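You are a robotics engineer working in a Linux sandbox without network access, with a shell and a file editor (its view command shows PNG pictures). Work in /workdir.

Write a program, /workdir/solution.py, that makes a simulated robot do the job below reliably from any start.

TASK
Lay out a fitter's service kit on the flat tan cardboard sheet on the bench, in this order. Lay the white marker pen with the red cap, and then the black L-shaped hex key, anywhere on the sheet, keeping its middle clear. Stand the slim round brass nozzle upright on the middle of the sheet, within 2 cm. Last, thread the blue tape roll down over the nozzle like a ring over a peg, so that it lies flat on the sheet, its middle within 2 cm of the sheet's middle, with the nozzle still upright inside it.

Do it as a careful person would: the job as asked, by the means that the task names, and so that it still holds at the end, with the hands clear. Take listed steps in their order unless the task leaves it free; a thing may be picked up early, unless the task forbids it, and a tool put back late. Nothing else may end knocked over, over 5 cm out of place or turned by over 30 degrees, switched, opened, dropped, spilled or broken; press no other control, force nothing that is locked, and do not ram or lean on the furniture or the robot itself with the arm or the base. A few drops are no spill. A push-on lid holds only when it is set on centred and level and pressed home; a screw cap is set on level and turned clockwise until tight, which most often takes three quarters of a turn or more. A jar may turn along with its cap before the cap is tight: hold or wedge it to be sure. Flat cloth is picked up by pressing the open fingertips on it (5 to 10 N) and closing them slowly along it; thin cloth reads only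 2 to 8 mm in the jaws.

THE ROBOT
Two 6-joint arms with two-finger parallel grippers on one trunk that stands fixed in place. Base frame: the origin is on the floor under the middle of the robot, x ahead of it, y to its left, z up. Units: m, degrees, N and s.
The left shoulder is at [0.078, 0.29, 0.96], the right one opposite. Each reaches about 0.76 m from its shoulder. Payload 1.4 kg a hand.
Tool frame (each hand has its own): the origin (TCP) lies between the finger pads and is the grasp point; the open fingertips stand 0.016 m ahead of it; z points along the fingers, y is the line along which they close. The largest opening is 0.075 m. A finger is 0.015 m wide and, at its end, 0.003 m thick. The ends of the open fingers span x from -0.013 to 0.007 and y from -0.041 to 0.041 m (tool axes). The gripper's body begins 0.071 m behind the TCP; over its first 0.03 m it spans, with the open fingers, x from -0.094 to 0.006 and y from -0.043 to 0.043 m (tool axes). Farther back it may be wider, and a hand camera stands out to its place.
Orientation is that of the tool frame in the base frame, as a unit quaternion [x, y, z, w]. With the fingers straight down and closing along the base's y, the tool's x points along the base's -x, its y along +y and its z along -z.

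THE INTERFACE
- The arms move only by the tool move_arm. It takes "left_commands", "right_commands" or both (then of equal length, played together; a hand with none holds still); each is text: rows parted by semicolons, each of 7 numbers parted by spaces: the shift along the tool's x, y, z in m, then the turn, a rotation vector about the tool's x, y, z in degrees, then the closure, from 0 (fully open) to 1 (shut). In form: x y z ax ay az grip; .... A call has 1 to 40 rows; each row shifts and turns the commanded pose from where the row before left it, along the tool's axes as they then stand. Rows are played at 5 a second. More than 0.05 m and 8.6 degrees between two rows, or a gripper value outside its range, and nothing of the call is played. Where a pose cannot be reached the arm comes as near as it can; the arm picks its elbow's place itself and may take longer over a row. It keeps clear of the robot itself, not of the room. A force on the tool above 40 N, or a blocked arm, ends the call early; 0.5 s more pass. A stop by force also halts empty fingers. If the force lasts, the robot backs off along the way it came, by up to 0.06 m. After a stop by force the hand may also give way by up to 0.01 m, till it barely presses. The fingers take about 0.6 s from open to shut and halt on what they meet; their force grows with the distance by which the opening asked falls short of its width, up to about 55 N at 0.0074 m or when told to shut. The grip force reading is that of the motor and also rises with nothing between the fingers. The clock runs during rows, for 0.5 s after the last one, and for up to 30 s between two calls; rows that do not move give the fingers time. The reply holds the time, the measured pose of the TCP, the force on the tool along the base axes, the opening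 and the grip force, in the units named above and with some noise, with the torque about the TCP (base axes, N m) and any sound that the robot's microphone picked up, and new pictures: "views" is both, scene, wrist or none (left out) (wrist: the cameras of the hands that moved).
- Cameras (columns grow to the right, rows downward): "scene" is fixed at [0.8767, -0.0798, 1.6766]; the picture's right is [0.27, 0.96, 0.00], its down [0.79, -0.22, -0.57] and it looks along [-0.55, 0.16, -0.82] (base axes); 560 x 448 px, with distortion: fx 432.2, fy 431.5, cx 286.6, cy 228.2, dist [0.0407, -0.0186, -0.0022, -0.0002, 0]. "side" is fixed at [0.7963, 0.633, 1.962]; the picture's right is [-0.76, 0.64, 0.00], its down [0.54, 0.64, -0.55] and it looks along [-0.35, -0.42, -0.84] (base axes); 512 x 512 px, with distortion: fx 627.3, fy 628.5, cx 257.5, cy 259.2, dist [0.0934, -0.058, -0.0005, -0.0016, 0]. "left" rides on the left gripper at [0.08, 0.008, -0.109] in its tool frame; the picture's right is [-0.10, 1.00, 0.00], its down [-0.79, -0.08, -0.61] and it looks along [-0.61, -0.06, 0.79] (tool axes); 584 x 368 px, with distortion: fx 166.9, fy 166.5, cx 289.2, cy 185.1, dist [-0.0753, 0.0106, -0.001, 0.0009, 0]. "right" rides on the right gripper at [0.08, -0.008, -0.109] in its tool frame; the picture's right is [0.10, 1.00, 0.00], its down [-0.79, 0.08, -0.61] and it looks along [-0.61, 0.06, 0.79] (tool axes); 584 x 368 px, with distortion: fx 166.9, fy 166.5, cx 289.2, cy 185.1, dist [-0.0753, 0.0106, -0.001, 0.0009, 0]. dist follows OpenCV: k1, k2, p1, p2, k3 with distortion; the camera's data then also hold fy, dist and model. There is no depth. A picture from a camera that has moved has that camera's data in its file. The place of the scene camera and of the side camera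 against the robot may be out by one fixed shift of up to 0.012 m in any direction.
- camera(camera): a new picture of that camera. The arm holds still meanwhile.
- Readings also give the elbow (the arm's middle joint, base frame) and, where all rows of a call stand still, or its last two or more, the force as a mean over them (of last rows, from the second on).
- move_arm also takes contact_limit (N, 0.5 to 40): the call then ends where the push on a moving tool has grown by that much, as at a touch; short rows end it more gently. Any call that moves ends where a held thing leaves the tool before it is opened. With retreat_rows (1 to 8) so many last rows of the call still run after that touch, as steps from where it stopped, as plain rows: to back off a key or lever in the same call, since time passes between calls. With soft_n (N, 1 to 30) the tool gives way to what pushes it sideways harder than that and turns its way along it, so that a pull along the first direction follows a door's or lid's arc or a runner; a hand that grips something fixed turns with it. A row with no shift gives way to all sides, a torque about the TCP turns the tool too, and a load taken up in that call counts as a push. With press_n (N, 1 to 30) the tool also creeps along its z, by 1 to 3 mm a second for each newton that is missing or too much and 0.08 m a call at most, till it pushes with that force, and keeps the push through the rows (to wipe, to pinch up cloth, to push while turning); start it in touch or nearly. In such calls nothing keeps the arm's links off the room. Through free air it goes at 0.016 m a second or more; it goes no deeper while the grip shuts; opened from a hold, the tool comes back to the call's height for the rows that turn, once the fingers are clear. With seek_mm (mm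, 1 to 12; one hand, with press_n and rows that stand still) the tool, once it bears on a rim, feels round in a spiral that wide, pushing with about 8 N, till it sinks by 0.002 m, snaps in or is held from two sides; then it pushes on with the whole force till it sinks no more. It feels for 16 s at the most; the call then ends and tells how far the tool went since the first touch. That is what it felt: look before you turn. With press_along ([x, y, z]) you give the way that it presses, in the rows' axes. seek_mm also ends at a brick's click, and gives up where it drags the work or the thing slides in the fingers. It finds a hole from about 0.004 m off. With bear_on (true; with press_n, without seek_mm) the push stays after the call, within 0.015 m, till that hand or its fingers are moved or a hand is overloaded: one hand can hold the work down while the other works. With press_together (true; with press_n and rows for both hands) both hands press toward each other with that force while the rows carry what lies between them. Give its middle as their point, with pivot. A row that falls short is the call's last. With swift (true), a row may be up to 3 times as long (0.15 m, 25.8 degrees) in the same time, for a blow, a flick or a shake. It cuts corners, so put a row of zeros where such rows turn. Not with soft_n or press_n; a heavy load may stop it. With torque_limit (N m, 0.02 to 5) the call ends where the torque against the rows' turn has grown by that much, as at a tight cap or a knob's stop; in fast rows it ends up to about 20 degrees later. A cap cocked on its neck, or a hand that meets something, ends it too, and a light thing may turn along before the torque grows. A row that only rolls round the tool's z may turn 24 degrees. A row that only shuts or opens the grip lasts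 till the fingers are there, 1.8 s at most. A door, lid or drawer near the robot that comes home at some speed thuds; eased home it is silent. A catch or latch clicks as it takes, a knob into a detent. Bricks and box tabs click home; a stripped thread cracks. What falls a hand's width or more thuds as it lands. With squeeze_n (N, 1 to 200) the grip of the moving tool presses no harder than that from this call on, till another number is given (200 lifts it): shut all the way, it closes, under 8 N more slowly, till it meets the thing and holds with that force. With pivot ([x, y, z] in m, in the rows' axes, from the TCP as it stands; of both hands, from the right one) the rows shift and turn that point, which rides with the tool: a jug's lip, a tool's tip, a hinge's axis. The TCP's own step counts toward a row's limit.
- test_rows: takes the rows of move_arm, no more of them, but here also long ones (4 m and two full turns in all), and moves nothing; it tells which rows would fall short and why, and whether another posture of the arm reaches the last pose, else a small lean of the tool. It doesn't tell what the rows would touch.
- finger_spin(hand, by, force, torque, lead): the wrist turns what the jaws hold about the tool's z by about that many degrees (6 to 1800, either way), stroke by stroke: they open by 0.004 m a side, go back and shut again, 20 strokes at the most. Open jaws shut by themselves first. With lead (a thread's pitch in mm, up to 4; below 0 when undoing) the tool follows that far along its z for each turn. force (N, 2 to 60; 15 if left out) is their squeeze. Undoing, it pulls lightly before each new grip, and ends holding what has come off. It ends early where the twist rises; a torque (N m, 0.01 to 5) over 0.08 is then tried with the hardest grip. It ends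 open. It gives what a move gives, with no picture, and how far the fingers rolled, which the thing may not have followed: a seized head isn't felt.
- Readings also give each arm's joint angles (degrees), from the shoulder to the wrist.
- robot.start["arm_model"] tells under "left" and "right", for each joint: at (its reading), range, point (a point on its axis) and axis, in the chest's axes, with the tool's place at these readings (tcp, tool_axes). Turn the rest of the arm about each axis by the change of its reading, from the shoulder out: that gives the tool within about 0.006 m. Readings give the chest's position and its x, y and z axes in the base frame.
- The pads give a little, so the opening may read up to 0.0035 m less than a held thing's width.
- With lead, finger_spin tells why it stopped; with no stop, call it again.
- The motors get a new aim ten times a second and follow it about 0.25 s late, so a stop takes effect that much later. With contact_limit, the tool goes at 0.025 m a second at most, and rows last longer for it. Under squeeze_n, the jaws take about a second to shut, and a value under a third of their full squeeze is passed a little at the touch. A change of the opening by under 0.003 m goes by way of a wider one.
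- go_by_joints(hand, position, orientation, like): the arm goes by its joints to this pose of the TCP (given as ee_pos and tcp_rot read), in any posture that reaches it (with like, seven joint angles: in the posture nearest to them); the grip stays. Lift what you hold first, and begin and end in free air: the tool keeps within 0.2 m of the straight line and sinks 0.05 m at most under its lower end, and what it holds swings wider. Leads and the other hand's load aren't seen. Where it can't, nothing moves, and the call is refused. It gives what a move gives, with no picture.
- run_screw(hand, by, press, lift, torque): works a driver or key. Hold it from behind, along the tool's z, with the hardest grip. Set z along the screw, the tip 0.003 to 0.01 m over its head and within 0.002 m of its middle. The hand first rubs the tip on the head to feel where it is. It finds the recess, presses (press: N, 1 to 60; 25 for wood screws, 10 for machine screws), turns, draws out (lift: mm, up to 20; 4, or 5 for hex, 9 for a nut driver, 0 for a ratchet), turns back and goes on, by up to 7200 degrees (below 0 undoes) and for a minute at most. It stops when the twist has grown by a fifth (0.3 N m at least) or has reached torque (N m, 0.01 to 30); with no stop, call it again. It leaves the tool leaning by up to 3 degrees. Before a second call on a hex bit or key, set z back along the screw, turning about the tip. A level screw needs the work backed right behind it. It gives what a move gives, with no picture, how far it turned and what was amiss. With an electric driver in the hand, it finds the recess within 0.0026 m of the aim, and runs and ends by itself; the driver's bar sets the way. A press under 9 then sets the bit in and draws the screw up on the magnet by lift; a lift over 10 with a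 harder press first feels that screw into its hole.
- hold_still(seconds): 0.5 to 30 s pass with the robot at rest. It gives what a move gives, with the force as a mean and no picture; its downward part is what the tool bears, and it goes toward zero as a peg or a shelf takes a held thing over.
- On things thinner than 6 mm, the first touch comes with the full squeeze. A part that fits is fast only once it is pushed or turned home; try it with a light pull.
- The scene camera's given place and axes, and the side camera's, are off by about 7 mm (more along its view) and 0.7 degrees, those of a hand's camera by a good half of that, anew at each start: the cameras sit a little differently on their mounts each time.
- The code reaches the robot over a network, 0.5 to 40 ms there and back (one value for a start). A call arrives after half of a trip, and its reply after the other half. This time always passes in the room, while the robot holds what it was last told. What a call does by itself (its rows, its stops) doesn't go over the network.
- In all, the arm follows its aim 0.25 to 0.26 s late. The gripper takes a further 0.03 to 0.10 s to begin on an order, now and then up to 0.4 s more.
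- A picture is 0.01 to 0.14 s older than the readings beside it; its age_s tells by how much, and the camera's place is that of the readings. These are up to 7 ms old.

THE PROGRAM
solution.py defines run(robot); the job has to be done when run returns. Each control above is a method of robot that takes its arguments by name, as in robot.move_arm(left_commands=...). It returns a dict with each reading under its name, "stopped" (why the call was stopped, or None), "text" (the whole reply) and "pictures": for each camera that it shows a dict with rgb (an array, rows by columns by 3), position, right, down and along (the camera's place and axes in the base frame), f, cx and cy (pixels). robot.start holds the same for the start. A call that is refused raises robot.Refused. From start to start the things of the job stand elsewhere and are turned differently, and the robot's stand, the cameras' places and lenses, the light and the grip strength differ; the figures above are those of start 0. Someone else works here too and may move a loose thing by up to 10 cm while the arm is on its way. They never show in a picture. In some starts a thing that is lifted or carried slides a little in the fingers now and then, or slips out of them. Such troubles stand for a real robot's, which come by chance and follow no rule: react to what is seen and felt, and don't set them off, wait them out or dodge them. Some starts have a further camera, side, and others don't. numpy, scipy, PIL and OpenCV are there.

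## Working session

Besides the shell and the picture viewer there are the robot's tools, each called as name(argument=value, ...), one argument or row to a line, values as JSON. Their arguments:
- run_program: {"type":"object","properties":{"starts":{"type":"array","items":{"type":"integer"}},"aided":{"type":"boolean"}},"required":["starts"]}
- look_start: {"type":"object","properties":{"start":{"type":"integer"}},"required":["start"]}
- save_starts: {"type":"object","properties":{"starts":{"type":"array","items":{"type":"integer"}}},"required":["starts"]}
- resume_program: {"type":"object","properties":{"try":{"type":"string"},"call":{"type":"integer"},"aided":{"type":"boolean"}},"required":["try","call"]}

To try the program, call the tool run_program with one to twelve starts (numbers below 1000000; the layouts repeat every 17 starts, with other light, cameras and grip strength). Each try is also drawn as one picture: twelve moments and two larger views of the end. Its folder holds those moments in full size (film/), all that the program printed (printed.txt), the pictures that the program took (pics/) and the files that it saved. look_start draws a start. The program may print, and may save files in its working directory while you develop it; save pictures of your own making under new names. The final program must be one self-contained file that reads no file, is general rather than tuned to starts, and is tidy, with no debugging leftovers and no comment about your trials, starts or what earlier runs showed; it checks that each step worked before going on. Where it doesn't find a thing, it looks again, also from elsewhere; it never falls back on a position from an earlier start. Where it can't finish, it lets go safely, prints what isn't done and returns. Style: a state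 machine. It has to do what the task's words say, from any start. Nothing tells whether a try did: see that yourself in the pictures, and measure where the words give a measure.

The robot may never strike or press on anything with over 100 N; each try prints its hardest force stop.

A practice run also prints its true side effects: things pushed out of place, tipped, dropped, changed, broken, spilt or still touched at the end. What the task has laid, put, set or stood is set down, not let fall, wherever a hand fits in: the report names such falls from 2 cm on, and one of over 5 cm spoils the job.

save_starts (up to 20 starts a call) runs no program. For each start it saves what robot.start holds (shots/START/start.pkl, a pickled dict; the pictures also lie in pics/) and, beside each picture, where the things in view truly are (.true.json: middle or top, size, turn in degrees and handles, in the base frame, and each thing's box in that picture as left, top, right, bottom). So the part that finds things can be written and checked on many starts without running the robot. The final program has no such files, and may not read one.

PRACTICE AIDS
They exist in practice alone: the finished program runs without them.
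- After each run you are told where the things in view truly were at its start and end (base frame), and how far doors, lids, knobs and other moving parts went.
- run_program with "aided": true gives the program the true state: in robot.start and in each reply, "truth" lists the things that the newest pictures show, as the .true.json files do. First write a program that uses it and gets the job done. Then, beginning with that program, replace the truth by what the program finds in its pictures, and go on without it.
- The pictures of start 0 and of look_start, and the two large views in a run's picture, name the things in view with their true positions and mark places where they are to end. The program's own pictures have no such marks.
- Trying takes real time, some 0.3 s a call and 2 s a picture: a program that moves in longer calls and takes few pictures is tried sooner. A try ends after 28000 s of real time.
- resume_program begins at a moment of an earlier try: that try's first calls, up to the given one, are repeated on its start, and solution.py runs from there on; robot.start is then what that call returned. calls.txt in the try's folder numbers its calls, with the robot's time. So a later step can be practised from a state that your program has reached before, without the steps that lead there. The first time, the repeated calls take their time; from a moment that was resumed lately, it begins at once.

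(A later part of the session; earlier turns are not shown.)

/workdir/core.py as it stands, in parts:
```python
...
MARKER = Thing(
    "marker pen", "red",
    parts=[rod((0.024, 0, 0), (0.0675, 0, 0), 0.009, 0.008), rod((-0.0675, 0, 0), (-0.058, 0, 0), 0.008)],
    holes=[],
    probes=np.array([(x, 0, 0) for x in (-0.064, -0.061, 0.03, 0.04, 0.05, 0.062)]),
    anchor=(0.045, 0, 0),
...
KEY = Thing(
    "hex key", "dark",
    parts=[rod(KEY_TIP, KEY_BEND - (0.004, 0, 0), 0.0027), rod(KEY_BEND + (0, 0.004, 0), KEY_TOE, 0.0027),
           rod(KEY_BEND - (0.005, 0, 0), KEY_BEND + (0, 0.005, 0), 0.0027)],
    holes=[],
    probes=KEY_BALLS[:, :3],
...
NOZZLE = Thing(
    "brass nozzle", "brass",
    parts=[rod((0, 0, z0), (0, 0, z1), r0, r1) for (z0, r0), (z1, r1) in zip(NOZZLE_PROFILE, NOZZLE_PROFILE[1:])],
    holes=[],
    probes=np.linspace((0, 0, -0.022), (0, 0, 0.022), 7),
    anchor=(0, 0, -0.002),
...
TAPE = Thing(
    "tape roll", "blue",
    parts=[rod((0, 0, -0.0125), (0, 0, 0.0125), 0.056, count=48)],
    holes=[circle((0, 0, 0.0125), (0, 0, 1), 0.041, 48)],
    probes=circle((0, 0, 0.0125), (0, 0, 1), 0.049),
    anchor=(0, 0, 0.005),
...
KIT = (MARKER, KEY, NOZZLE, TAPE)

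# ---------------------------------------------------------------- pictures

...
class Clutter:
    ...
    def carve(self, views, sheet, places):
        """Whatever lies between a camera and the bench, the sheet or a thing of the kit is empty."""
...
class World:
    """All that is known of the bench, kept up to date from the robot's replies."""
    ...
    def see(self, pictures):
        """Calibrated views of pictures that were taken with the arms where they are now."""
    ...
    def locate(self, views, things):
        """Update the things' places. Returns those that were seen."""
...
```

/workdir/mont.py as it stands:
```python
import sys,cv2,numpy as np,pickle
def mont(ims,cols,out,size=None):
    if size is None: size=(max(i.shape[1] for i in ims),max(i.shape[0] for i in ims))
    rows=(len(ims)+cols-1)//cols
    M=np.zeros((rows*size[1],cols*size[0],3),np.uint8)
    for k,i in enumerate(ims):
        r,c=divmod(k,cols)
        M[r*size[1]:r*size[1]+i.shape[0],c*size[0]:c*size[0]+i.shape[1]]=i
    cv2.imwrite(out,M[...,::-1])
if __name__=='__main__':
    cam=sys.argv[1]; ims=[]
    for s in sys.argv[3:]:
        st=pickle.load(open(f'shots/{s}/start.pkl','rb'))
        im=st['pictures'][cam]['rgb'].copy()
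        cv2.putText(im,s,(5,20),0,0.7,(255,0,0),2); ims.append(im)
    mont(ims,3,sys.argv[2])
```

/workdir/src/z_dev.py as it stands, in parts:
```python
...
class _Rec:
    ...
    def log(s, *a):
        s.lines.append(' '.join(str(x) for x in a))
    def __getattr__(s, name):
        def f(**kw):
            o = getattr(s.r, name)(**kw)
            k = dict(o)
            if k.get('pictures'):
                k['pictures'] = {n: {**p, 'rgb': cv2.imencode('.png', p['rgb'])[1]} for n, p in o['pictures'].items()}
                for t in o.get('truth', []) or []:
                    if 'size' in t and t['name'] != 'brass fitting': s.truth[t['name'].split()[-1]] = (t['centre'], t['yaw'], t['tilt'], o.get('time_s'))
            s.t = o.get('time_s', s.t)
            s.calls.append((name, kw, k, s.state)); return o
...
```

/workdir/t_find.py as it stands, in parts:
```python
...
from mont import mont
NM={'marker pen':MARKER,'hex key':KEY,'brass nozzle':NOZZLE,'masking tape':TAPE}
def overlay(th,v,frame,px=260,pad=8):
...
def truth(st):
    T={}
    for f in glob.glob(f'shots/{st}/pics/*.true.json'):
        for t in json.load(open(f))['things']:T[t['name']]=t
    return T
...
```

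```bash
cd /workdir; for s in 6 7; do echo == $s; sed -e 's/ sheet([^)]*)//2' runs/006_start$s/log.txt | cut -c1-200 | grep -v -E "lift|plan" ; done; echo == 5;  grep -E "tap" runs/006_start5/log.txt | cut -c1-200 | sed -n '4,8p'
```

```text
== 6
#16 26s cpu3.0 survey  l sheet(445.3 -96.5 3.0 y6 t0)mar(579.3 276.6 9.0 y-100 t0) hex(430.9 -309.1 2.5 y134 t0) bra(524.3 -401.9 25.0 y-2 t0) tap(451.5 170.2 12.5 y2 t0) -> CHOOSE
#20 33s cpu1.3 approach mar l at(577.1 272.5 9.0 y-100 t0) sheet(445.3 -96.5 3.0 y6 t0) TRUE ([0.577, 0.276, 0.769], -100.0, 0, None) -> GRASP
#25 39s cpu0.0 grasp mar l tool(600.5 274.4 68.0 h-101 t9 r18) off[25.  -1.7 48.6] gap 33.1 held(603.2 270.7 57.8 y-100 t6) -> TROUBLE the hand is held up
#27 42s cpu0.0 recover mar l  -> CHOOSE
#32 47s cpu1.4 search mar l sheet(444.5 -96.8 3.0 y6 t0)hex(430.6 -311.0 2.5 y135 t0) bra(524.8 -402.7 25.0 y-4 t0) tap(447.7 170.9 12.5 y2 t0) mar(574.4 278.4 9.0 y-99 t0) -> CHOOSE
#36 54s cpu1.2 approach mar l at(577.2 271.0 9.0 y-100 t0) sheet(445.2 -96.5 3.0 y6 t0) TRUE ([0.577, 0.276, 0.769], -100.0, 0, None) -> GRASP
#46 66s cpu0.1 grasp mar l tool(574.8 276.7 23.5 h-101 t20 r12) off[-1.1  0.4  4. ] gap 15.4 held(577.2 271.0 9.0 y-100 t0) -> LIFT
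#52 71s cpu1.3 carry mar l tool(425.9 11.1 42.7 h-9 t20 r12) off[-3.2  1.5 16.2] gap 15.4 held(431.5 13.6 28.1 y-9 t0) TRUE ([0.431, 0.014, 0.787], -9.0, 10, None) -> SET_DOWN
#60 80s cpu0.1 set_down mar l tool(429.1 7.8 28.8 h-9 t20 r12) off[ 0.  -1.8  2.2] gap 15.4 held(434.9 10.2 14.2 y-9 t0) -> RELEASE
#66 87s cpu1.2 release mar l at(438.2 13.5 12.0 y-9 t0) sheet(447.8 -97.2 3.0 y6 t0) TRUE ([0.435, 0.016, 0.773], -9.0, 36, None) -> CHOOSE
#71 95s cpu1.2 approach hex r at(431.7 -310.9 2.5 y134 t0) sheet(447.9 -96.5 3.0 y6 t0) TRUE ([0.433, -0.326, 0.762], 135.0, 0, None) -> GRASP
#80 110s cpu0.1 grasp hex r tool(432.9 -305.6 18.4 h-46 t10 r-0) off[-0.4 -0.2  2.3] gap 5.7 held(431.7 -310.9 2.5 y134 t0) -> LIFT
#86 114s cpu0.7 carry hex r tool(455.7 -200.7 37.5 h-9 t10 r-0) off[-1.6 -0.4 16.1] gap 4.7 held(457.9 -205.7 21.6 y171 t0) TRUE ([0.467, -0.218, 0.782], 171.0, 0, None) -> SET_DOWN
#93 122s cpu0.0 set_down hex r tool(454.3 -199.5 20.7 h-9 t10 r-0) off[-2.9  0.9 -0.7] gap 4.7 held(456.6 -204.4 4.8 y171 t0) -> RELEASE
#99 127s cpu1.1 release hex r at(457.3 -203.6 5.5 y171 t0) sheet(448.2 -97.5 3.0 y6 t0) TRUE ([0.466, -0.216, 0.765], 171.0, 0, None) -> CHOOSE
#103 131s cpu1.1 approach bra r at(525.3 -402.2 25.0 y-6 t0) sheet(448.2 -98.6 3.0 y6 t0) TRUE ([0.527, -0.403, 0.785], -161.0, 0, None) -> GRASP
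#107 138s cpu0.1 grasp bra r tool(520.1 -399.5 24.2 h-28 t20 r-0) off[-0.9  0.5 -1. ] gap 20.8 held(525.3 -402.2 25.0 y-28 t0) -> LIFT
#113 143s cpu0.9 carry bra r tool(439.3 -98.4 40.9 h-24 t19 r-1) off[-3.4 -2.  13.7] gap 20.8 held(444.7 -100.8 41.6 y-24 t1) TRUE ([0.446, -0.099, 0.8], -158.0, 1, None) -> SET_DOWN
#121 152s cpu0.1 set_down bra r tool(442.2 -96.8 28.2 h-24 t20 r-0) off[-0.5 -0.4  0.9] gap 20.8 held(447.7 -99.2 28.9 y-24 t0) -> RELEASE
#127 158s cpu1.1 release bra r at(449.2 -99.6 28.0 y-19 t0) sheet(448.3 -98.9 3.0 y6 t0) TRUE ([0.449, -0.098, 0.788], -158.0, 0, None) -> CHOOSE
#132 169s cpu1.0 approach tap l at(447.6 167.2 12.5 y2 t0) sheet(447.4 -98.9 3.0 y6 t0) TRUE ([0.451, 0.173, 0.772], -78.0, 0, None) -> GRASP
#137 177s cpu0.1 grasp tap l tool(400.8 177.3 21.8 h-95 t40 r0) off[-0.6 -1.2  1.8] gap 18.3 held(447.6 167.2 12.5 y85 t0) -> LIFT
#151 186s cpu2.9 carry tap l tool(389.7 -86.8 79.9 h-94 t40 r-1) off[-3.3  2.4 55. ] gap 18.3 held(436.5 -95.8 69.7 y86 t1) TRUE ([0.435, -0.087, 0.832], -73.0, 1, None) -> SET_DOWN
#161 198s cpu0.1 set_down tap l tool(393.8 -91.2 23.5 h-94 t40 r0) off[ 0.9 -1.9 -1.4] gap 17.8 held(440.8 -100.5 14.2 y86 t0) -> RELEASE
#167 204s cpu1.1 release tap l at(439.7 -96.8 15.5 y85 t0) sheet(447.8 -98.9 3.0 y6 t0) TRUE ([0.439, -0.092, 0.775], -74.0, 0, None) -> CHOOSE
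#172 210s cpu1.5 inspect  l sheet(447.7 -98.8 3.0 y6 t0)hex(458.0 -206.8 5.5 y170 t0) bra(447.9 -99.8 28.0 y-10 t0) tap(437.5 -92.1 15.5 y84 t0) mar(430.6 19.3 12.0 y-8 t0) -> DONE
== 7
#17 29s cpu3.3 survey  l sheet(468.6 -0.2 3.0 y0 t0)mar(522.1 355.0 9.0 y-120 t0) hex(363.8 -302.0 2.5 y-113 t0) bra(587.6 -316.0 25.0 y-5 t0) tap(401.2 246.9 12.5 y0 t0) -> CHOOSE
#21 35s cpu1.3 approach mar l at(524.3 357.6 9.0 y-120 t0) sheet(468.6 -0.3 3.0 y0 t0) TRUE ([0.524, 0.36, 0.769], -120.0, 0, None) -> GRASP
#32 48s cpu0.1 grasp mar l tool(519.3 355.0 16.6 h60 t20 r1) off[-2.5  1.6  0.4] gap 15.5 held(524.3 357.6 9.0 y-120 t0) -> LIFT
#38 53s cpu1.3 carry mar l tool(462.0 111.4 37.2 h15 t20 r1) off[-1.   0.7 17.5] gap 15.5 held(467.4 109.8 29.5 y-165 t0) TRUE ([0.469, 0.117, 0.788], -165.0, 11, None) -> SET_DOWN
#45 61s cpu0.0 set_down mar l tool(461.9 111.2 21.5 h15 t20 r1) off[-1.2  0.5  1.9] gap 15.4 held(467.2 109.6 13.8 y-165 t0) -> RELEASE
#51 67s cpu1.4 release mar l at(471.8 115.6 12.0 y-166 t0) sheet(469.2 -0.8 3.0 y-0 t0) TRUE ([0.469, 0.118, 0.771], -165.0, 18, None) -> CHOOSE
#56 76s cpu1.3 approach hex r at(362.8 -301.8 2.5 y-113 t0) sheet(469.1 -0.6 3.0 y-0 t0) TRUE ([0.378, -0.298, 0.762], -113.0, 0, None) -> GRASP
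#65 86s cpu0.1 grasp hex r tool(354.9 -301.6 20.4 h67 t10 r0) off[-2.2  0.9  4.2] gap 4.8 held(362.8 -301.8 2.5 y-113 t0) -> LIFT
#71 91s cpu0.8 carry hex r tool(465.0 -103.3 40.1 h-0 t10 r0) off[-1.4 -0.8 16.7] gap 4.8 held(467.8 -110.7 22.2 y180 t0) TRUE ([0.48, -0.12, 0.783], 179.0, 0, None) -> SET_DOWN
#79 100s cpu0.1 set_down hex r tool(464.5 -102.7 22.5 h0 t10 r0) off[-1.9 -0.1 -0.9] gap 4.8 held(467.4 -110.0 4.6 y-180 t0) -> RELEASE
#85 105s cpu1.4 release hex r at(468.0 -108.2 5.5 y179 t0) sheet(469.7 0.7 3.0 y-0 t0) TRUE ([0.48, -0.119, 0.765], 180.0, 0, None) -> CHOOSE
#89 109s cpu1.2 approach bra r at(587.5 -316.8 25.0 y-24 t0) sheet(469.7 0.3 3.0 y-0 t0) TRUE ([0.592, -0.317, 0.785], 0.0, 0, None) -> GRASP
#98 121s cpu0.1 grasp bra r tool(582.6 -317.0 27.0 h-6 t41 r0) off[ 2.6 -1.   2.9] gap 20.6 held(587.5 -316.8 25.0 y-6 t0) -> LIFT
#104 126s cpu1.1 carry bra r tool(457.4 -4.8 35.6 h-11 t39 r-2) off[ -4.3 -15.1   5.7] gap 20.6 held(462.1 -5.0 33.5 y-10 t3) TRUE ([0.466, -0.006, 0.79], -3.0, 3, None) -> SET_DOWN
#113 136s cpu0.1 set_down bra r tool(463.8 11.1 32.1 h-11 t41 r0) off[2.  0.8 2.2] gap 20.6 held(468.6 11.0 30.2 y-10 t1) -> RELEASE
#119 143s cpu1.2 release bra r at(471.0 9.9 28.0 y-13 t0) sheet(466.4 10.0 3.0 y0 t0) TRUE ([0.473, 0.011, 0.788], -3.0, 0, None) -> CHOOSE
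#124 154s cpu1.2 approach tap l at(401.0 245.7 12.5 y2 t0) sheet(466.0 10.2 3.0 y-0 t0) TRUE ([0.403, 0.25, 0.772], 173.0, 0, None) -> GRASP
#130 163s cpu0.1 grasp tap l tool(353.5 260.8 21.3 h-102 t20 r-0) off[-2.5  0.5  0. ] gap 18.8 held(401.0 245.7 12.5 y78 t0) -> LIFT
#136 168s cpu1.2 carry tap l tool(413.0 25.6 84.2 h-100 t20 r-1) off[-3.4  1.3 60. ] gap 18.8 held(460.8 12.0 75.1 y80 t0) TRUE ([0.459, 0.015, 0.835], 173.0, 0, None) -> SET_DOWN
#145 178s cpu0.1 set_down tap l tool(414.9 25.3 23.6 h-100 t20 r-0) off[-1.5  1.  -0.7] gap 18.8 held(462.8 12.0 14.7 y80 t0) -> RELEASE
#151 185s cpu1.3 release tap l at(459.4 10.9 15.5 y82 t0) sheet(465.2 9.8 3.0 y0 t0) TRUE ([0.461, 0.015, 0.775], 173.0, 0, None) -> CHOOSE
#156 191s cpu1.6 inspect  l sheet(464.8 9.8 3.0 y0 t0)mar(462.4 125.2 12.0 y-166 t0) hex(462.7 -103.3 5.5 y180 t0) bra(470.8 10.9 28.0 y-13 t0) tap(458.5 13.1 15.5 y90 t0) -> DONE
== 5
#129 161s cpu0.1 grasp tap l tool(354.8 261.3 21.0 h-10 t35 r0) off[ 0.3 -0.1  0.4] gap 18.7 held(352.9 213.9 12.5 y-10 t0) -> LIFT
#131 162s cpu0.1 lift tap l tool(351.6 263.2 41.0 h-9 t34 r0) off[-2.9  1.9 20.4] gap 18.7 held(349.9 215.9 32.2 y-10 t1) TRUE ([0.349, 0.218, 0.773], 82.0, 0, None) -> CARRY
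#147 173s cpu4.9 carry tap l tool(424.9 13.5 37.8 h-14 t34 r1) off[-2.3 -0.1 13.8] gap 18.7 held(419.1 -33.4 28.8 y-15 t1) TRUE ([0.416, -0.03, 0.79], 78.0, 1, None) -> TROUBLE the place for the tape 
#147 173s cpu0.0 recover tap l  -> CARRY
#163 183s cpu5.0 carry tap l tool(423.6 13.6 37.9 h-15 t34 r1) off[-2.3  0.3 13.9] gap 18.7 held(417.7 -33.3 28.7 y-15 t1) TRUE ([0.415, -0.03, 0.791], 77.0, 1, None) -> TROUBLE the place for the tape
```

```bash
cd /workdir; cat > rp.py <<'E'
# replay the pictures of a run through the perception
import pickle, sys, numpy as np, cv2
from core import *
NM={'marker pen':MARKER,'hex key':KEY,'brass nozzle':NOZZLE,'masking tape':TAPE}
def load(run):
    start,calls=pickle.load(open('runs/%s/log.pkl'%run,'rb'))
    return start,calls
def dec(p): return {n:{**q,'rgb':cv2.imdecode(q['rgb'],1)} for n,q in p.items()}
def replay(run, upto=10**9):
    start,calls=load(run); w=World(start); truth={}
    def tr(o):
        for t in o.get('truth') or []:
            if t['name']!='brass fitting': truth[t['name']]=t
    tr(start)
    yield -1,'start',w.see(start['pictures']),w,truth
    pics={}
    for i,(name,kw,o,state) in enumerate(calls):
        if i>upto: return
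        w.readings.update(o)
        if o.get('pictures'):
            pics.update(dec(o['pictures'])); tr(o)
            if i+1==len(calls) or calls[i+1][0]!='camera' or calls[i+1][1]['camera'] in pics:
                yield i,state,w.see(pics),w,truth; pics={}
E
python - <<'E'
from rp import *
s,c=load('006_start6')
print([ (k) for k in s.keys()])
for t in s['truth'][:7]: print(t)
for i in range(18,27):
    n,kw,o,st=c[i]; print(i,n,st,o['left_ee_pos'],o['left_contact_force'],o['stopped'])
E
```

```text
['stopped', 'text', 'time_s', 'left_ee_pos', 'left_tcp_rot', 'left_contact_force', 'left_wrist_torque', 'left_finger_gap', 'left_finger_force', 'left_joint angles', 'left_elbow', 'right_ee_pos', 'right_tcp_rot', 'right_contact_force', 'right_wrist_torque', 'right_finger_gap', 'right_finger_force', 'right_joint angles', 'right_elbow', 'chest position', 'chest axes', 'truth', 'pictures', 'arm_model']
{'name': 'marker pen', 'centre': [0.577, 0.276, 0.769], 'size': [0.135, 0.02, 0.018], 'yaw': -100.0, 'tilt': 0, 'foot_top_z': [0.76, 0.778]}
{'name': 'corrugated layer pad', 'centre': [0.447, -0.096, 0.761], 'size': [0.17, 0.32, 0.003], 'yaw': -174.0, 'tilt': 0, 'foot_top_z': [0.76, 0.763]}
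{'name': 'hex key', 'centre': [0.433, -0.326, 0.762], 'size': [0.095, 0.036, 0.005], 'yaw': 135.0, 'tilt': 0, 'foot_top_z': [0.76, 0.765], 'handles': [[0.45, -0.322, 0.762]]}
{'name': 'brass nozzle', 'centre': [0.527, -0.403, 0.785], 'size': [0.022, 0.022, 0.05], 'yaw': -161.0, 'tilt': 0, 'foot_top_z': [0.76, 0.81]}
{'name': 'masking tape', 'centre': [0.451, 0.173, 0.772], 'size': [0.112, 0.112, 0.025], 'yaw': -78.0, 'tilt': 0, 'foot_top_z': [0.76, 0.785]}
{'name': 'bench carton front flap', 'centre': [0.604, -0.525, 0.84], 'handles': [[0.598, -0.525, 0.812]], 'moves': 'turns', 'axis': [0.0, -1.0, 0.0], 'pivot': [0.613, -0.525, 0.883], 'now': 258.0, 'shut_open': [0.0, 240.0]}
{'name': 'brass fitting', 'centre': [0.66, 0.435, 0.807], 'size': [0.03, 0.026, 0.05], 'yaw': 90.0, 'tilt': 0, 'foot_top_z': [0.782, 0.832]}Traceback (most recent call last):
  File "<stdin>", line 6, in <module>
KeyError: 'left_ee_pos'
```

```bash
cd /workdir; python - <<'E'
from rp import *
from mont import mont
s,c=load('006_start6')
for i in range(16,27):
    n,kw,o,st=c[i]; print(i,n,st,o.get('left_ee_pos'),o.get('left_contact_force'),o['stopped'])
def clut(run):
    views=[]
    for i,st,vs,w,tr in replay(run):
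        if i<0: continue
        if not st.startswith('survey'): break
        views+=vs
    w.locate(views,KIT); w.clutter.carve(views,w.sheet,w.places)
    return w,vs,views
ims=[]
for run in ['006_start6','006_start7','006_start1']:
    w,vs,views=clut(run)
    d=w.clutter.distances
    h=(d[...,:13]<0).sum(2)
    im=cv2.applyColorMap((h*19).astype(np.uint8),cv2.COLORMAP_JET)[...,::-1].copy()
    im[w.clutter.bare_width>0]=(200,200,200)
    im=cv2.resize(im,None,fx=6,fy=6,interpolation=cv2.INTER_NEAREST)
    for x in np.arange(0.2,0.8,0.1): cv2.line(im,(0,int((x-0.2)*600)+3),(840,int((x-0.2)*600)+3),(0,0,0),1); cv2.putText(im,'%.1f'%x,(0,int((x-0.2)*600)+15),0,0.4,(0,0,0))
    for y in np.arange(-0.6,0.7,0.2): cv2.line(im,(int((y+0.7)*600)+3,0),(int((y+0.7)*600)+3,360),(0,0,0),1); cv2.putText(im,'%.1f'%y,(int((y+0.7)*600)+5,12),0,0.4,(255,255,255))
    ims.append(np.hstack([im,vs[-1].rgb[:360].astype(np.uint8)]))
cv2.imwrite('v/clut.png',np.vstack(ims)[...,::-1])
E
```

```text
16 move_arm approach:marker pen [0.582, 0.2824, 0.8257] [0.9, -0.3, 2.4] None
17 camera approach:marker pen None None None
18 camera approach:marker pen None None None
19 camera approach:marker pen None None None
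20 move_arm grasp:marker pen [0.6023, 0.2789, 0.8223] [-2.4, 0.3, 2.8] None
21 move_arm grasp:marker pen [0.6009, 0.279, 0.822] [1.6, 0.6, 3.6] None
22 move_arm grasp:marker pen [0.6011, 0.2783, 0.8212] [-0.6, 1.1, 2.3] None
23 move_arm grasp:marker pen [0.601, 0.2776, 0.8201] [1.9, 0.6, 5.0] None
24 move_arm grasp:marker pen [0.6017, 0.2776, 0.8172] [-2.5, 0.7, 4.2] None
25 move_arm recover:marker pen [0.598, 0.2786, 0.8163] [1.2, -0.4, 0.7] None
26 move_arm recover:marker pen [0.5985, 0.2779, 0.826] [-7.5, 1.1, -1.6] None
```

View /workdir/v/clut.png

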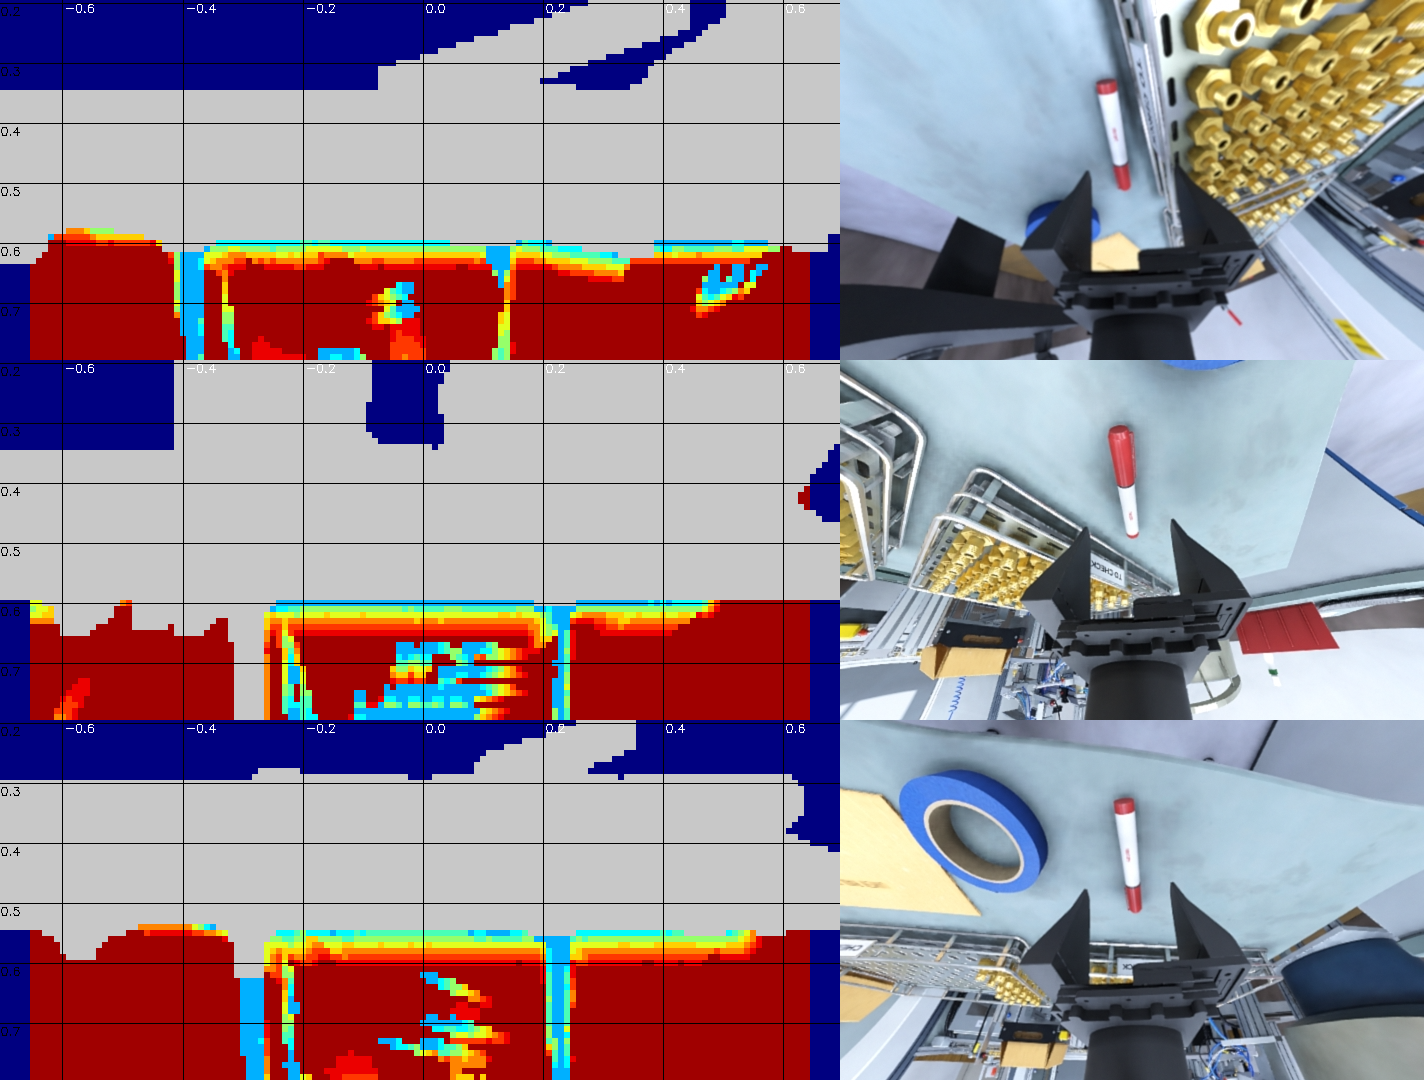

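```bash
cd /workdir; python - <<'E'
from rp import *
from mont import mont
views=[]
for i,st,vs,w,tr in replay('006_start7'):
    if i<0: continue
    if not st.startswith('survey'): break
    views+=vs
ims=[]
for v in views:
    im=v.rgb.copy(); m=v.bare>0; im[m]=im[m]*0.6+np.array([0,100,0]); ims.append(cv2.resize(im.clip(0,255).astype(np.uint8),(584,368)))
cv2.imwrite('v/a.png',np.vstack([np.hstack(ims[:3]),np.hstack([ims[5],ims[6],ims[7]])])[...,::-1])
E
```

```text
(no output)
```

View /workdir/v/a.png

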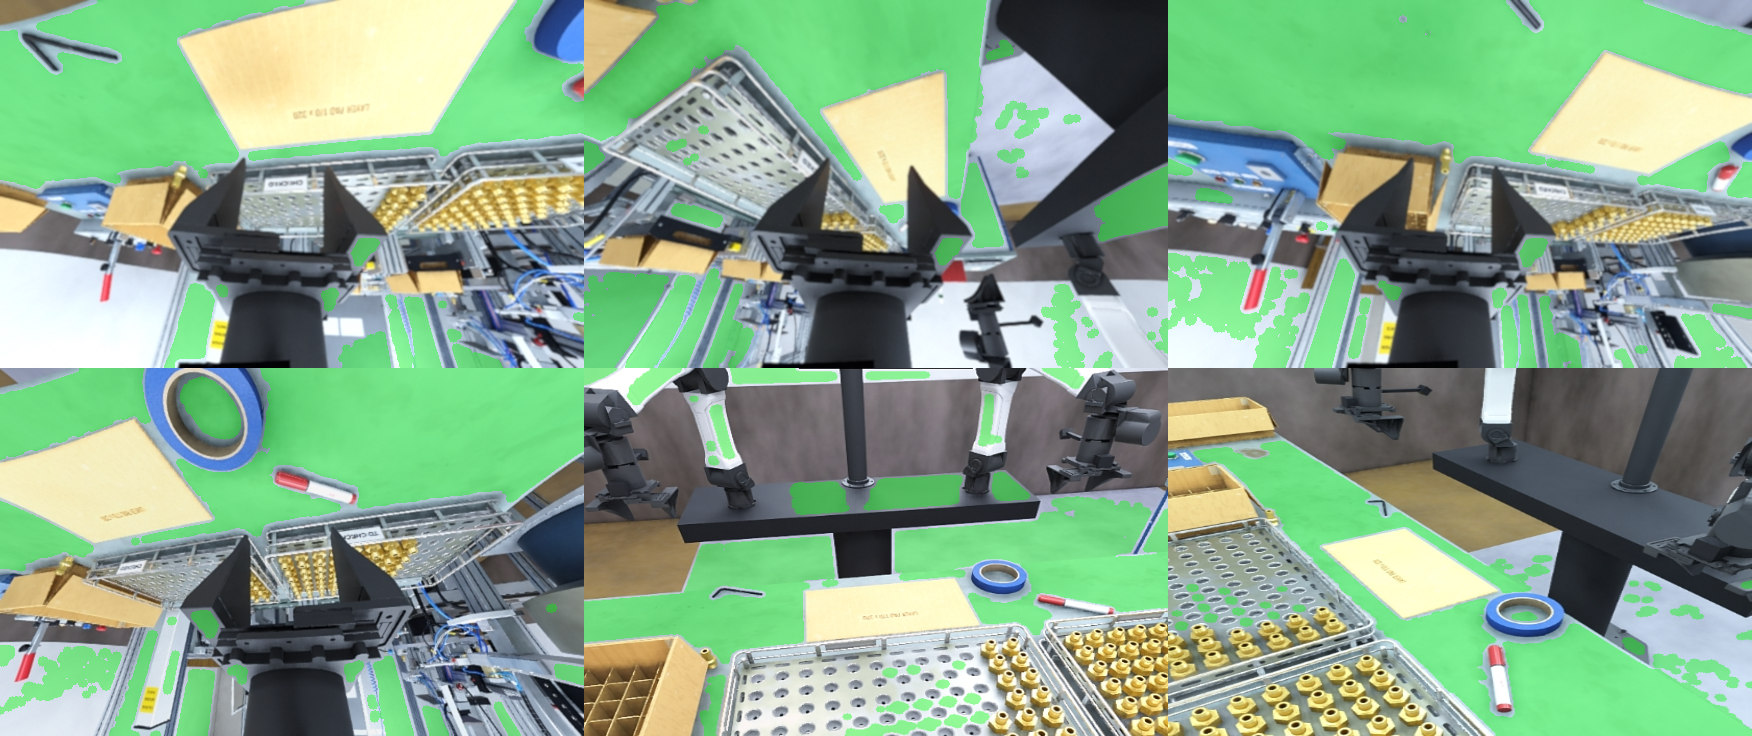

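run_program(
  starts=[9,10,11,12,13,14,15,16],
  aided=true,
)

```text
start 9: the program ran to its end; ended at 308 s after 344 calls; force stops 0; side effects: none; picture: runs/007_start9/film.png
truly, at the start (base frame, m): marker pen middle [0.517, 0.416, 0.769], turned 123.0 degrees; corrugated layer pad middle [0.475, -0.008, 0.761], turned -14.0 degrees; hex key middle [0.466, -0.369, 0.762], turned 97.0 degrees; brass nozzle middle [0.595, -0.325, 0.785], turned -139.0 degrees; masking tape middle [0.448, 0.243, 0.772], turned -96.0 degrees; brass fitting middle [0.71, 0.172, 0.807], turned -26.0 degrees; brass fitting middle [0.709, 0.136, 0.807], turned -139.0 degrees; brass fitting middle [0.71, 0.278, 0.807], turned 157.0 degrees; brass fitting middle [0.709, 0.314, 0.807], turned -80.0 degrees; brass fitting middle [0.71, 0.351, 0.807], turned 157.0 degrees; brass fitting middle [0.746, 0.173, 0.807], turned -150.0 degrees; brass fitting middle [0.747, 0.136, 0.807], turned 159.0 degrees; brass fitting middle [0.746, 0.277, 0.807], turned 28.0 degrees; brass fitting middle [0.709, 0.388, 0.807], turned 160.0 degrees; brass fitting middle [0.746, 0.314, 0.807], turned 85.0 degrees
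truly, at the end (base frame, m): marker pen middle [0.489, 0.115, 0.771], turned 145.0 degrees; corrugated layer pad middle [0.457, 0.012, 0.761], turned -19.0 degrees; hex key middle [0.424, -0.113, 0.765], turned 146.0 degrees; brass nozzle middle [0.461, 0.013, 0.788], turned -138.0 degrees; masking tape middle [0.457, 0.016, 0.775], turned -86.0 degrees; bench carton front flap middle [0.654, -0.425, 0.84], turned to 258.0 degrees (shut 0.0, open 240.0)
truly, parts that move: bench carton front flap turns from 0 (shut) to 240 (open) degrees: 258 at the start, 258 to 258 on the way, 258 at the end; bench carton left flap turns from 0 (shut) to 240 (open) degrees: 255 at the start, 255 to 255 on the way, 255 at the end; bench carton right flap turns from 0 (shut) to 240 (open) degrees: 255 at the start, 255 to 255 on the way, 255 at the end
CARRY: the place for the tape roll does not hold still
CARRY: the place for the tape roll does not hold still
CARRY: the place for the tape roll does not hold still
CARRY: the place for the tape roll does not hold still
CARRY: the place for the tape roll does not hold still
CARRY: the place for the tape roll does not hold still
CARRY: the place for the tape roll does not hold still
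CARRY: the place for the tape roll does not hold still
CARRY: the place for the tape roll does not hold still
CARRY: the place for the tape roll does not hold still
CARRY: the place for the tape roll does not hold still
The kit is laid out.

start 10: the program ran to its end; ended at 0 s after 0 calls; force stops 0; side effects: none; picture: runs/007_start10/film.png
truly, at the start (base frame, m): marker pen middle [0.338, 0.372, 0.769], turned 76.0 degrees; corrugated layer pad middle [0.459, -0.121, 0.761], turned -179.0 degrees; hex key middle [0.421, -0.477, 0.762], turned -99.0 degrees; brass nozzle middle [0.504, -0.412, 0.785], turned 26.0 degrees; masking tape middle [0.445, 0.155, 0.772], turned 175.0 degrees; brass fitting middle [0.609, 0.398, 0.807], turned 161.0 degrees; brass fitting middle [0.61, 0.435, 0.807], turned 90.0 degrees; brass fitting middle [0.609, 0.361, 0.807], turned 40.0 degrees; brass fitting middle [0.61, 0.325, 0.807], turned 164.0 degrees; brass fitting middle [0.609, 0.288, 0.807], turned 160.0 degrees; brass fitting middle [0.646, 0.398, 0.807], turned 156.0 degrees; brass fitting middle [0.646, 0.436, 0.807], turned -33.0 degrees; brass fitting middle [0.61, 0.251, 0.807], turned 157.0 degrees; brass fitting middle [0.646, 0.361, 0.807], turned 42.0 degrees; brass fitting middle [0.647, 0.324, 0.807], turned 20.0 degrees; brass fitting middle [0.609, 0.214, 0.807], turned -80.0 degrees
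truly, at the end (base frame, m): marker pen middle [0.338, 0.372, 0.769], turned 76.0 degrees; corrugated layer pad middle [0.459, -0.121, 0.761], turned -179.0 degrees; hex key middle [0.421, -0.477, 0.762], turned -99.0 degrees; brass nozzle middle [0.504, -0.412, 0.785], turned 26.0 degrees; masking tape middle [0.445, 0.155, 0.772], turned 175.0 degrees; brass fitting middle [0.609, 0.398, 0.807], turned 161.0 degrees; brass fitting middle [0.61, 0.435, 0.807], turned 90.0 degrees; brass fitting middle [0.609, 0.361, 0.807], turned 40.0 degrees; brass fitting middle [0.61, 0.325, 0.807], turned 164.0 degrees; brass fitting middle [0.609, 0.288, 0.807], turned 160.0 degrees; brass fitting middle [0.646, 0.398, 0.807], turned 156.0 degrees; brass fitting middle [0.646, 0.436, 0.807], turned -33.0 degrees; brass fitting middle [0.61, 0.251, 0.807], turned 157.0 degrees; brass fitting middle [0.646, 0.361, 0.807], turned 42.0 degrees; brass fitting middle [0.647, 0.324, 0.807], turned 20.0 degrees; brass fitting middle [0.609, 0.214, 0.807], turned -80.0 degrees
SURVEY: the arm finds no way there
SURVEY: the arm finds no way there
SURVEY: the arm finds no way there
SURVEY: the arm finds no way there
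SURVEY: the arm finds no way there
SURVEY: the arm finds no way there
SURVEY: the arm finds no way there
SURVEY: the arm finds no way there
SURVEY: the arm finds no way there
SURVEY: the arm finds no way there
SURVEY: the arm finds no way there
SURVEY: the arm finds no way there
SURVEY: the arm finds no way there
SURVEY: the arm finds no way there
SURVEY: the arm finds no way there
SURVEY: the arm finds no way there
SURVEY: the arm finds no way there
SURVEY: the arm finds no way there
SURVEY: the arm finds no way there
SURVEY: the arm finds no way there
SURVEY: the arm finds no way there
SURVEY: the arm finds no way there
SURVEY: the arm finds no way there
SURVEY: the arm finds no way there
SURVEY: the arm finds no way there
SURVEY: the arm finds no way there
Not done: marker pen, hex key, brass nozzle, tape roll

start 11: the program ran to its end; ended at 186 s after 155 calls; force stops 0; side effects: none; picture: runs/007_start11/film.png
truly, at the start (base frame, m): marker pen middle [0.445, 0.335, 0.769], turned 166.0 degrees; corrugated layer pad middle [0.47, -0.05, 0.761], turned 0.0 degrees; hex key middle [0.498, -0.337, 0.762], turned -158.0 degrees; brass nozzle middle [0.52, -0.238, 0.785], turned -153.0 degrees; masking tape middle [0.45, 0.2, 0.772], turned -90.0 degrees; brass fitting middle [0.659, 0.448, 0.807], turned 161.0 degrees; brass fitting middle [0.66, 0.485, 0.807], turned 90.0 degrees; brass fitting middle [0.659, 0.411, 0.807], turned 40.0 degrees; brass fitting middle [0.66, 0.375, 0.807], turned 164.0 degrees
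truly, at the end (base frame, m): marker pen middle [0.47, 0.068, 0.771], turned 164.0 degrees; corrugated layer pad middle [0.47, -0.051, 0.761], turned 0.0 degrees; hex key middle [0.482, -0.172, 0.765], turned -180.0 degrees; brass nozzle middle [0.47, -0.052, 0.788], turned -151.0 degrees; masking tape middle [0.458, -0.045, 0.775], turned -99.0 degrees; bench carton front flap middle [0.604, -0.475, 0.84], turned to 258.0 degrees (shut 0.0, open 240.0); brass fitting middle [0.659, 0.448, 0.807], turned 161.0 degrees; brass fitting middle [0.659, 0.411, 0.807], turned 40.0 degrees; brass fitting middle [0.66, 0.485, 0.807], turned 90.0 degrees; brass fitting middle [0.66, 0.375, 0.807], turned 164.0 degrees; brass fitting middle [0.659, 0.338, 0.807], turned 160.0 degrees; brass fitting middle [0.66, 0.301, 0.807], turned 157.0 degrees; brass fitting middle [0.659, 0.264, 0.807], turned -80.0 degrees
truly, parts that move: bench carton front flap turns from 0 (shut) to 240 (open) degrees: 258 at the start, 258 to 258 on the way, 258 at the end; bench carton left flap turns from 0 (shut) to 240 (open) degrees: 255 at the start, 255 to 255 on the way, 255 at the end; bench carton right flap turns from 0 (shut) to 240 (open) degrees: 255 at the start, 255 to 255 on the way, 255 at the end
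The kit is laid out.

start 12: the program ran to its end; ended at 250 s after 193 calls; force stops 0; side effects: none; picture: runs/007_start12/film.png
truly, at the start (base frame, m): marker pen middle [0.394, 0.419, 0.769], turned 125.0 degrees; corrugated layer pad middle [0.42, -0.05, 0.761], turned 0.0 degrees; hex key middle [0.378, -0.425, 0.762], turned 1.0 degrees; brass nozzle middle [0.502, -0.375, 0.785], turned 125.0 degrees; masking tape middle [0.334, 0.171, 0.772], turned 92.0 degrees; brass fitting middle [0.609, 0.448, 0.807], turned 161.0 degrees; brass fitting middle [0.609, 0.411, 0.807], turned 40.0 degrees; bench carton front flap middle [0.554, -0.475, 0.84], turned to 258.0 degrees (shut 0.0, open 240.0); brass fitting middle [0.61, 0.485, 0.807], turned 90.0 degrees; brass fitting middle [0.61, 0.375, 0.807], turned 164.0 degrees; brass fitting middle [0.609, 0.338, 0.807], turned 160.0 degrees; brass fitting middle [0.61, 0.301, 0.807], turned 157.0 degrees; brass fitting middle [0.646, 0.448, 0.807], turned 156.0 degrees; brass fitting middle [0.646, 0.411, 0.807], turned 42.0 degrees; brass fitting middle [0.646, 0.486, 0.807], turned -33.0 degrees; brass fitting middle [0.647, 0.374, 0.807], turned 20.0 degrees
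truly, at the end (base frame, m): marker pen middle [0.414, 0.056, 0.772], turned 166.0 degrees; corrugated layer pad middle [0.421, -0.05, 0.761], turned 0.0 degrees; hex key middle [0.413, -0.157, 0.765], turned -15.0 degrees; brass nozzle middle [0.421, -0.05, 0.788], turned 127.0 degrees; masking tape middle [0.334, 0.171, 0.772], turned 92.0 degrees; bench carton front flap middle [0.554, -0.475, 0.84], turned to 258.0 degrees (shut 0.0, open 240.0); brass fitting middle [0.609, 0.448, 0.807], turned 161.0 degrees; brass fitting middle [0.609, 0.411, 0.807], turned 40.0 degrees; brass fitting middle [0.61, 0.485, 0.807], turned 90.0 degrees; brass fitting middle [0.61, 0.375, 0.807], turned 164.0 degrees; brass fitting middle [0.609, 0.338, 0.807], turned 160.0 degrees; brass fitting middle [0.61, 0.301, 0.807], turned 157.0 degrees; brass fitting middle [0.646, 0.448, 0.807], turned 156.0 degrees; brass fitting middle [0.646, 0.411, 0.807], turned 42.0 degrees; brass fitting middle [0.646, 0.486, 0.807], turned -33.0 degrees; brass fitting middle [0.609, 0.264, 0.807], turned -80.0 degrees
truly, parts that move: bench carton front flap turns from 0 (shut) to 240 (open) degrees: 258 at the start, 258 to 258 on the way, 258 at the end; bench carton left flap turns from 0 (shut) to 240 (open) degrees: 255 at the start, 255 to 255 on the way, 255 at the end; bench carton right flap turns from 0 (shut) to 240 (open) degrees: 255 at the start, 255 to 255 on the way, 255 at the end
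GRASP: a pose was out of reach
GRASP: a pose was out of reach
GRASP: a pose was out of reach
GRASP: a pose was out of reach
GRASP: a pose was out of reach
GRASP: a pose was out of reach
Not done: tape roll

start 13: the program ran to its end; ended at 180 s after 157 calls; force stops 0; side effects: none; picture: runs/007_start13/film.png
truly, at the start (base frame, m): marker pen middle [0.42, 0.486, 0.769], turned 124.0 degrees; corrugated layer pad middle [0.442, -0.019, 0.761], turned -2.0 degrees; hex key middle [0.385, -0.257, 0.762], turned 49.0 degrees; brass nozzle middle [0.543, -0.279, 0.785], turned 179.0 degrees; masking tape middle [0.392, 0.262, 0.772], turned -101.0 degrees; bench carton front flap middle [0.604, -0.425, 0.84], turned to 258.0 degrees (shut 0.0, open 240.0); brass fitting middle [0.659, 0.498, 0.807], turned 161.0 degrees; brass fitting middle [0.659, 0.461, 0.807], turned 40.0 degrees; brass fitting middle [0.66, 0.535, 0.807], turned 90.0 degrees
truly, at the end (base frame, m): marker pen middle [0.45, 0.106, 0.771], turned 163.0 degrees; corrugated layer pad middle [0.445, -0.017, 0.761], turned -2.0 degrees; hex key middle [0.451, -0.134, 0.765], turned 11.0 degrees; brass nozzle middle [0.445, -0.017, 0.788], turned 178.0 degrees; masking tape middle [0.435, -0.008, 0.775], turned -110.0 degrees; bench carton front flap middle [0.604, -0.425, 0.84], turned to 258.0 degrees (shut 0.0, open 240.0); brass fitting middle [0.66, 0.425, 0.807], turned 164.0 degrees; brass fitting middle [0.659, 0.461, 0.807], turned 40.0 degrees; brass fitting middle [0.659, 0.388, 0.807], turned 160.0 degrees; brass fitting middle [0.659, 0.498, 0.807], turned 161.0 degrees; brass fitting middle [0.66, 0.351, 0.807], turned 157.0 degrees; brass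 fitting middle [0.66, 0.535, 0.807], turned 90.0 degrees; brass fitting middle [0.659, 0.314, 0.807], turned -80.0 degrees; brass fitting middle [0.66, 0.278, 0.807], turned 157.0 degrees
truly, parts that move: bench carton front flap turns from 0 (shut) to 240 (open) degrees: 258 at the start, 258 to 258 on the way, 258 at the end; bench carton left flap turns from 0 (shut) to 240 (open) degrees: 255 at the start, 255 to 255 on the way, 255 at the end; bench carton right flap turns from 0 (shut) to 240 (open) degrees: 255 at the start, 255 to 255 on the way, 255 at the end
The kit is laid out.

start 14: the program ran to its end; ended at 207 s after 168 calls; force stops 0; side effects: none; picture: runs/007_start14/film.png
truly, at the start (base frame, m): marker pen middle [0.412, 0.447, 0.769], turned 71.0 degrees; corrugated layer pad middle [0.459, -0.085, 0.761], turned 21.0 degrees; hex key middle [0.493, -0.384, 0.762], turned 155.0 degrees; brass nozzle middle [0.509, -0.3, 0.785], turned -95.0 degrees; masking tape middle [0.465, 0.221, 0.772], turned 4.0 degrees; brass fitting middle [0.66, 0.122, 0.807], turned -26.0 degrees; brass fitting middle [0.659, 0.086, 0.807], turned -139.0 degrees; brass fitting middle [0.66, 0.228, 0.807], turned 157.0 degrees; brass fitting middle [0.659, 0.264, 0.807], turned -80.0 degrees; brass fitting middle [0.66, 0.301, 0.807], turned 157.0 degrees; brass fitting middle [0.696, 0.123, 0.807], turned -150.0 degrees; brass fitting middle [0.697, 0.086, 0.807], turned 159.0 degrees; brass fitting middle [0.696, 0.227, 0.807], turned 28.0 degrees; brass fitting middle [0.659, 0.338, 0.807], turned 160.0 degrees; brass fitting middle [0.696, 0.264, 0.807], turned 85.0 degrees
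truly, at the end (base frame, m): marker pen middle [0.411, 0.03, 0.773], turned 35.0 degrees; corrugated layer pad middle [0.461, -0.088, 0.761], turned 21.0 degrees; hex key middle [0.513, -0.198, 0.765], turned -174.0 degrees; brass nozzle middle [0.458, -0.09, 0.788], turned -100.0 degrees; masking tape middle [0.457, -0.079, 0.775], turned -6.0 degrees; bench carton front flap middle [0.604, -0.475, 0.84], turned to 258.0 degrees (shut 0.0, open 240.0); brass fitting middle [0.659, 0.448, 0.807], turned 161.0 degrees; brass fitting middle [0.659, 0.411, 0.807], turned 40.0 degrees; brass fitting middle [0.66, 0.485, 0.807], turned 90.0 degrees; brass fitting middle [0.66, 0.375, 0.807], turned 164.0 degrees; brass fitting middle [0.659, 0.338, 0.807], turned 160.0 degrees; brass fitting middle [0.66, 0.301, 0.807], turned 157.0 degrees; brass fitting middle [0.659, 0.264, 0.807], turned -80.0 degrees; brass fitting middle [0.696, 0.448, 0.807], turned 156.0 degrees; brass fitting middle [0.696, 0.411, 0.807], turned 42.0 degrees
truly, parts that move: bench carton front flap turns from 0 (shut) to 240 (open) degrees: 258 at the start, 258 to 258 on the way, 258 at the end; bench carton left flap turns from 0 (shut) to 240 (open) degrees: 255 at the start, 255 to 255 on the way, 255 at the end; bench carton right flap turns from 0 (shut) to 240 (open) degrees: 255 at the start, 255 to 255 on the way, 255 at the end
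CARRY: stopped in row 10 (left hand): the held thing left the tool; the commanded pose is now the measured one
The kit is laid out.

start 15: the program ran to its end; ended at 228 s after 216 calls; force stops 0; side effects: none; picture: runs/007_start15/film.png
truly, at the start (base frame, m): marker pen middle [0.543, 0.307, 0.769], turned 80.0 degrees; corrugated layer pad middle [0.496, -0.105, 0.761], turned 3.0 degrees; hex key middle [0.472, -0.354, 0.762], turned -156.0 degrees; brass nozzle middle [0.581, -0.425, 0.785], turned -136.0 degrees; masking tape middle [0.489, 0.136, 0.772], turned 86.0 degrees; brass fitting middle [0.66, 0.435, 0.807], turned 90.0 degrees; brass fitting middle [0.659, 0.398, 0.807], turned 161.0 degrees; brass fitting middle [0.659, 0.361, 0.807], turned 40.0 degrees; brass fitting middle [0.66, 0.325, 0.807], turned 164.0 degrees; brass fitting middle [0.659, 0.288, 0.807], turned 160.0 degrees; brass fitting middle [0.659, 0.036, 0.807], turned -139.0 degrees; bench carton front flap middle [0.604, -0.525, 0.84], turned to 258.0 degrees (shut 0.0, open 240.0); brass fitting middle [0.696, 0.436, 0.807], turned -33.0 degrees; brass fitting middle [0.696, 0.398, 0.807], turned 156.0 degrees; brass fitting middle [0.66, 0.251, 0.807], turned 157.0 degrees; brass fitting middle [0.696, 0.361, 0.807], turned 42.0 degrees
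truly, at the end (base frame, m): marker pen middle [0.494, 0.003, 0.771], turned 17.0 degrees; corrugated layer pad middle [0.496, -0.105, 0.761], turned 3.0 degrees; hex key middle [0.512, -0.225, 0.765], turned -179.0 degrees; brass nozzle middle [0.496, -0.104, 0.788], turned -136.0 degrees; masking tape middle [0.491, -0.11, 0.775], turned 91.0 degrees; bench carton front flap middle [0.604, -0.525, 0.84], turned to 258.0 degrees (shut 0.0, open 240.0); brass fitting middle [0.66, 0.435, 0.807], turned 90.0 degrees; brass fitting middle [0.659, 0.398, 0.807], turned 161.0 degrees; brass fitting middle [0.659, 0.361, 0.807], turned 40.0 degrees; brass fitting middle [0.66, 0.325, 0.807], turned 164.0 degrees; brass fitting middle [0.659, 0.288, 0.807], turned 160.0 degrees
truly, parts that move: bench carton front flap turns from 0 (shut) to 240 (open) degrees: 258 at the start, 258 to 258 on the way, 258 at the end; bench carton left flap turns from 0 (shut) to 240 (open) degrees: 255 at the start, 255 to 255 on the way, 255 at the end; bench carton right flap turns from 0 (shut) to 240 (open) degrees: 255 at the start, 255 to 255 on the way, 255 at the end
GRASP: the hex key is not in the hand
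APPROACH: the arm finds no way there
APPROACH: the arm finds no way there
APPROACH: the arm finds no way there
APPROACH: the arm finds no way there
Not done: hex key

start 16: the program ran to its end; ended at 192 s after 171 calls; force stops 0; side effects: none; picture: runs/007_start16/film.png
truly, at the start (base frame, m): marker pen middle [0.51, 0.274, 0.769], turned 159.0 degrees; corrugated layer pad middle [0.52, -0.1, 0.761], turned 0.0 degrees; hex key middle [0.469, -0.332, 0.762], turned -130.0 degrees; brass nozzle middle [0.629, -0.401, 0.785], turned 86.0 degrees; masking tape middle [0.48, 0.148, 0.772], turned -169.0 degrees
truly, at the end (base frame, m): marker pen middle [0.515, 0.008, 0.773], turned 165.0 degrees; corrugated layer pad middle [0.521, -0.099, 0.761], turned 0.0 degrees; hex key middle [0.532, -0.219, 0.765], turned 180.0 degrees; brass nozzle middle [0.525, -0.101, 0.788], turned 88.0 degrees; masking tape middle [0.513, -0.093, 0.775], turned -151.0 degrees; bench carton front flap middle [0.654, -0.525, 0.84], turned to 258.0 degrees (shut 0.0, open 240.0)
truly, parts that move: bench carton front flap turns from 0 (shut) to 240 (open) degrees: 258 at the start, 258 to 258 on the way, 258 at the end; bench carton left flap turns from 0 (shut) to 240 (open) degrees: 255 at the start, 255 to 255 on the way, 255 at the end; bench carton right flap turns from 0 (shut) to 240 (open) degrees: 255 at the start, 255 to 255 on the way, 255 at the end
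CARRY: the place for the tape roll does not hold still
The kit is laid out.
```

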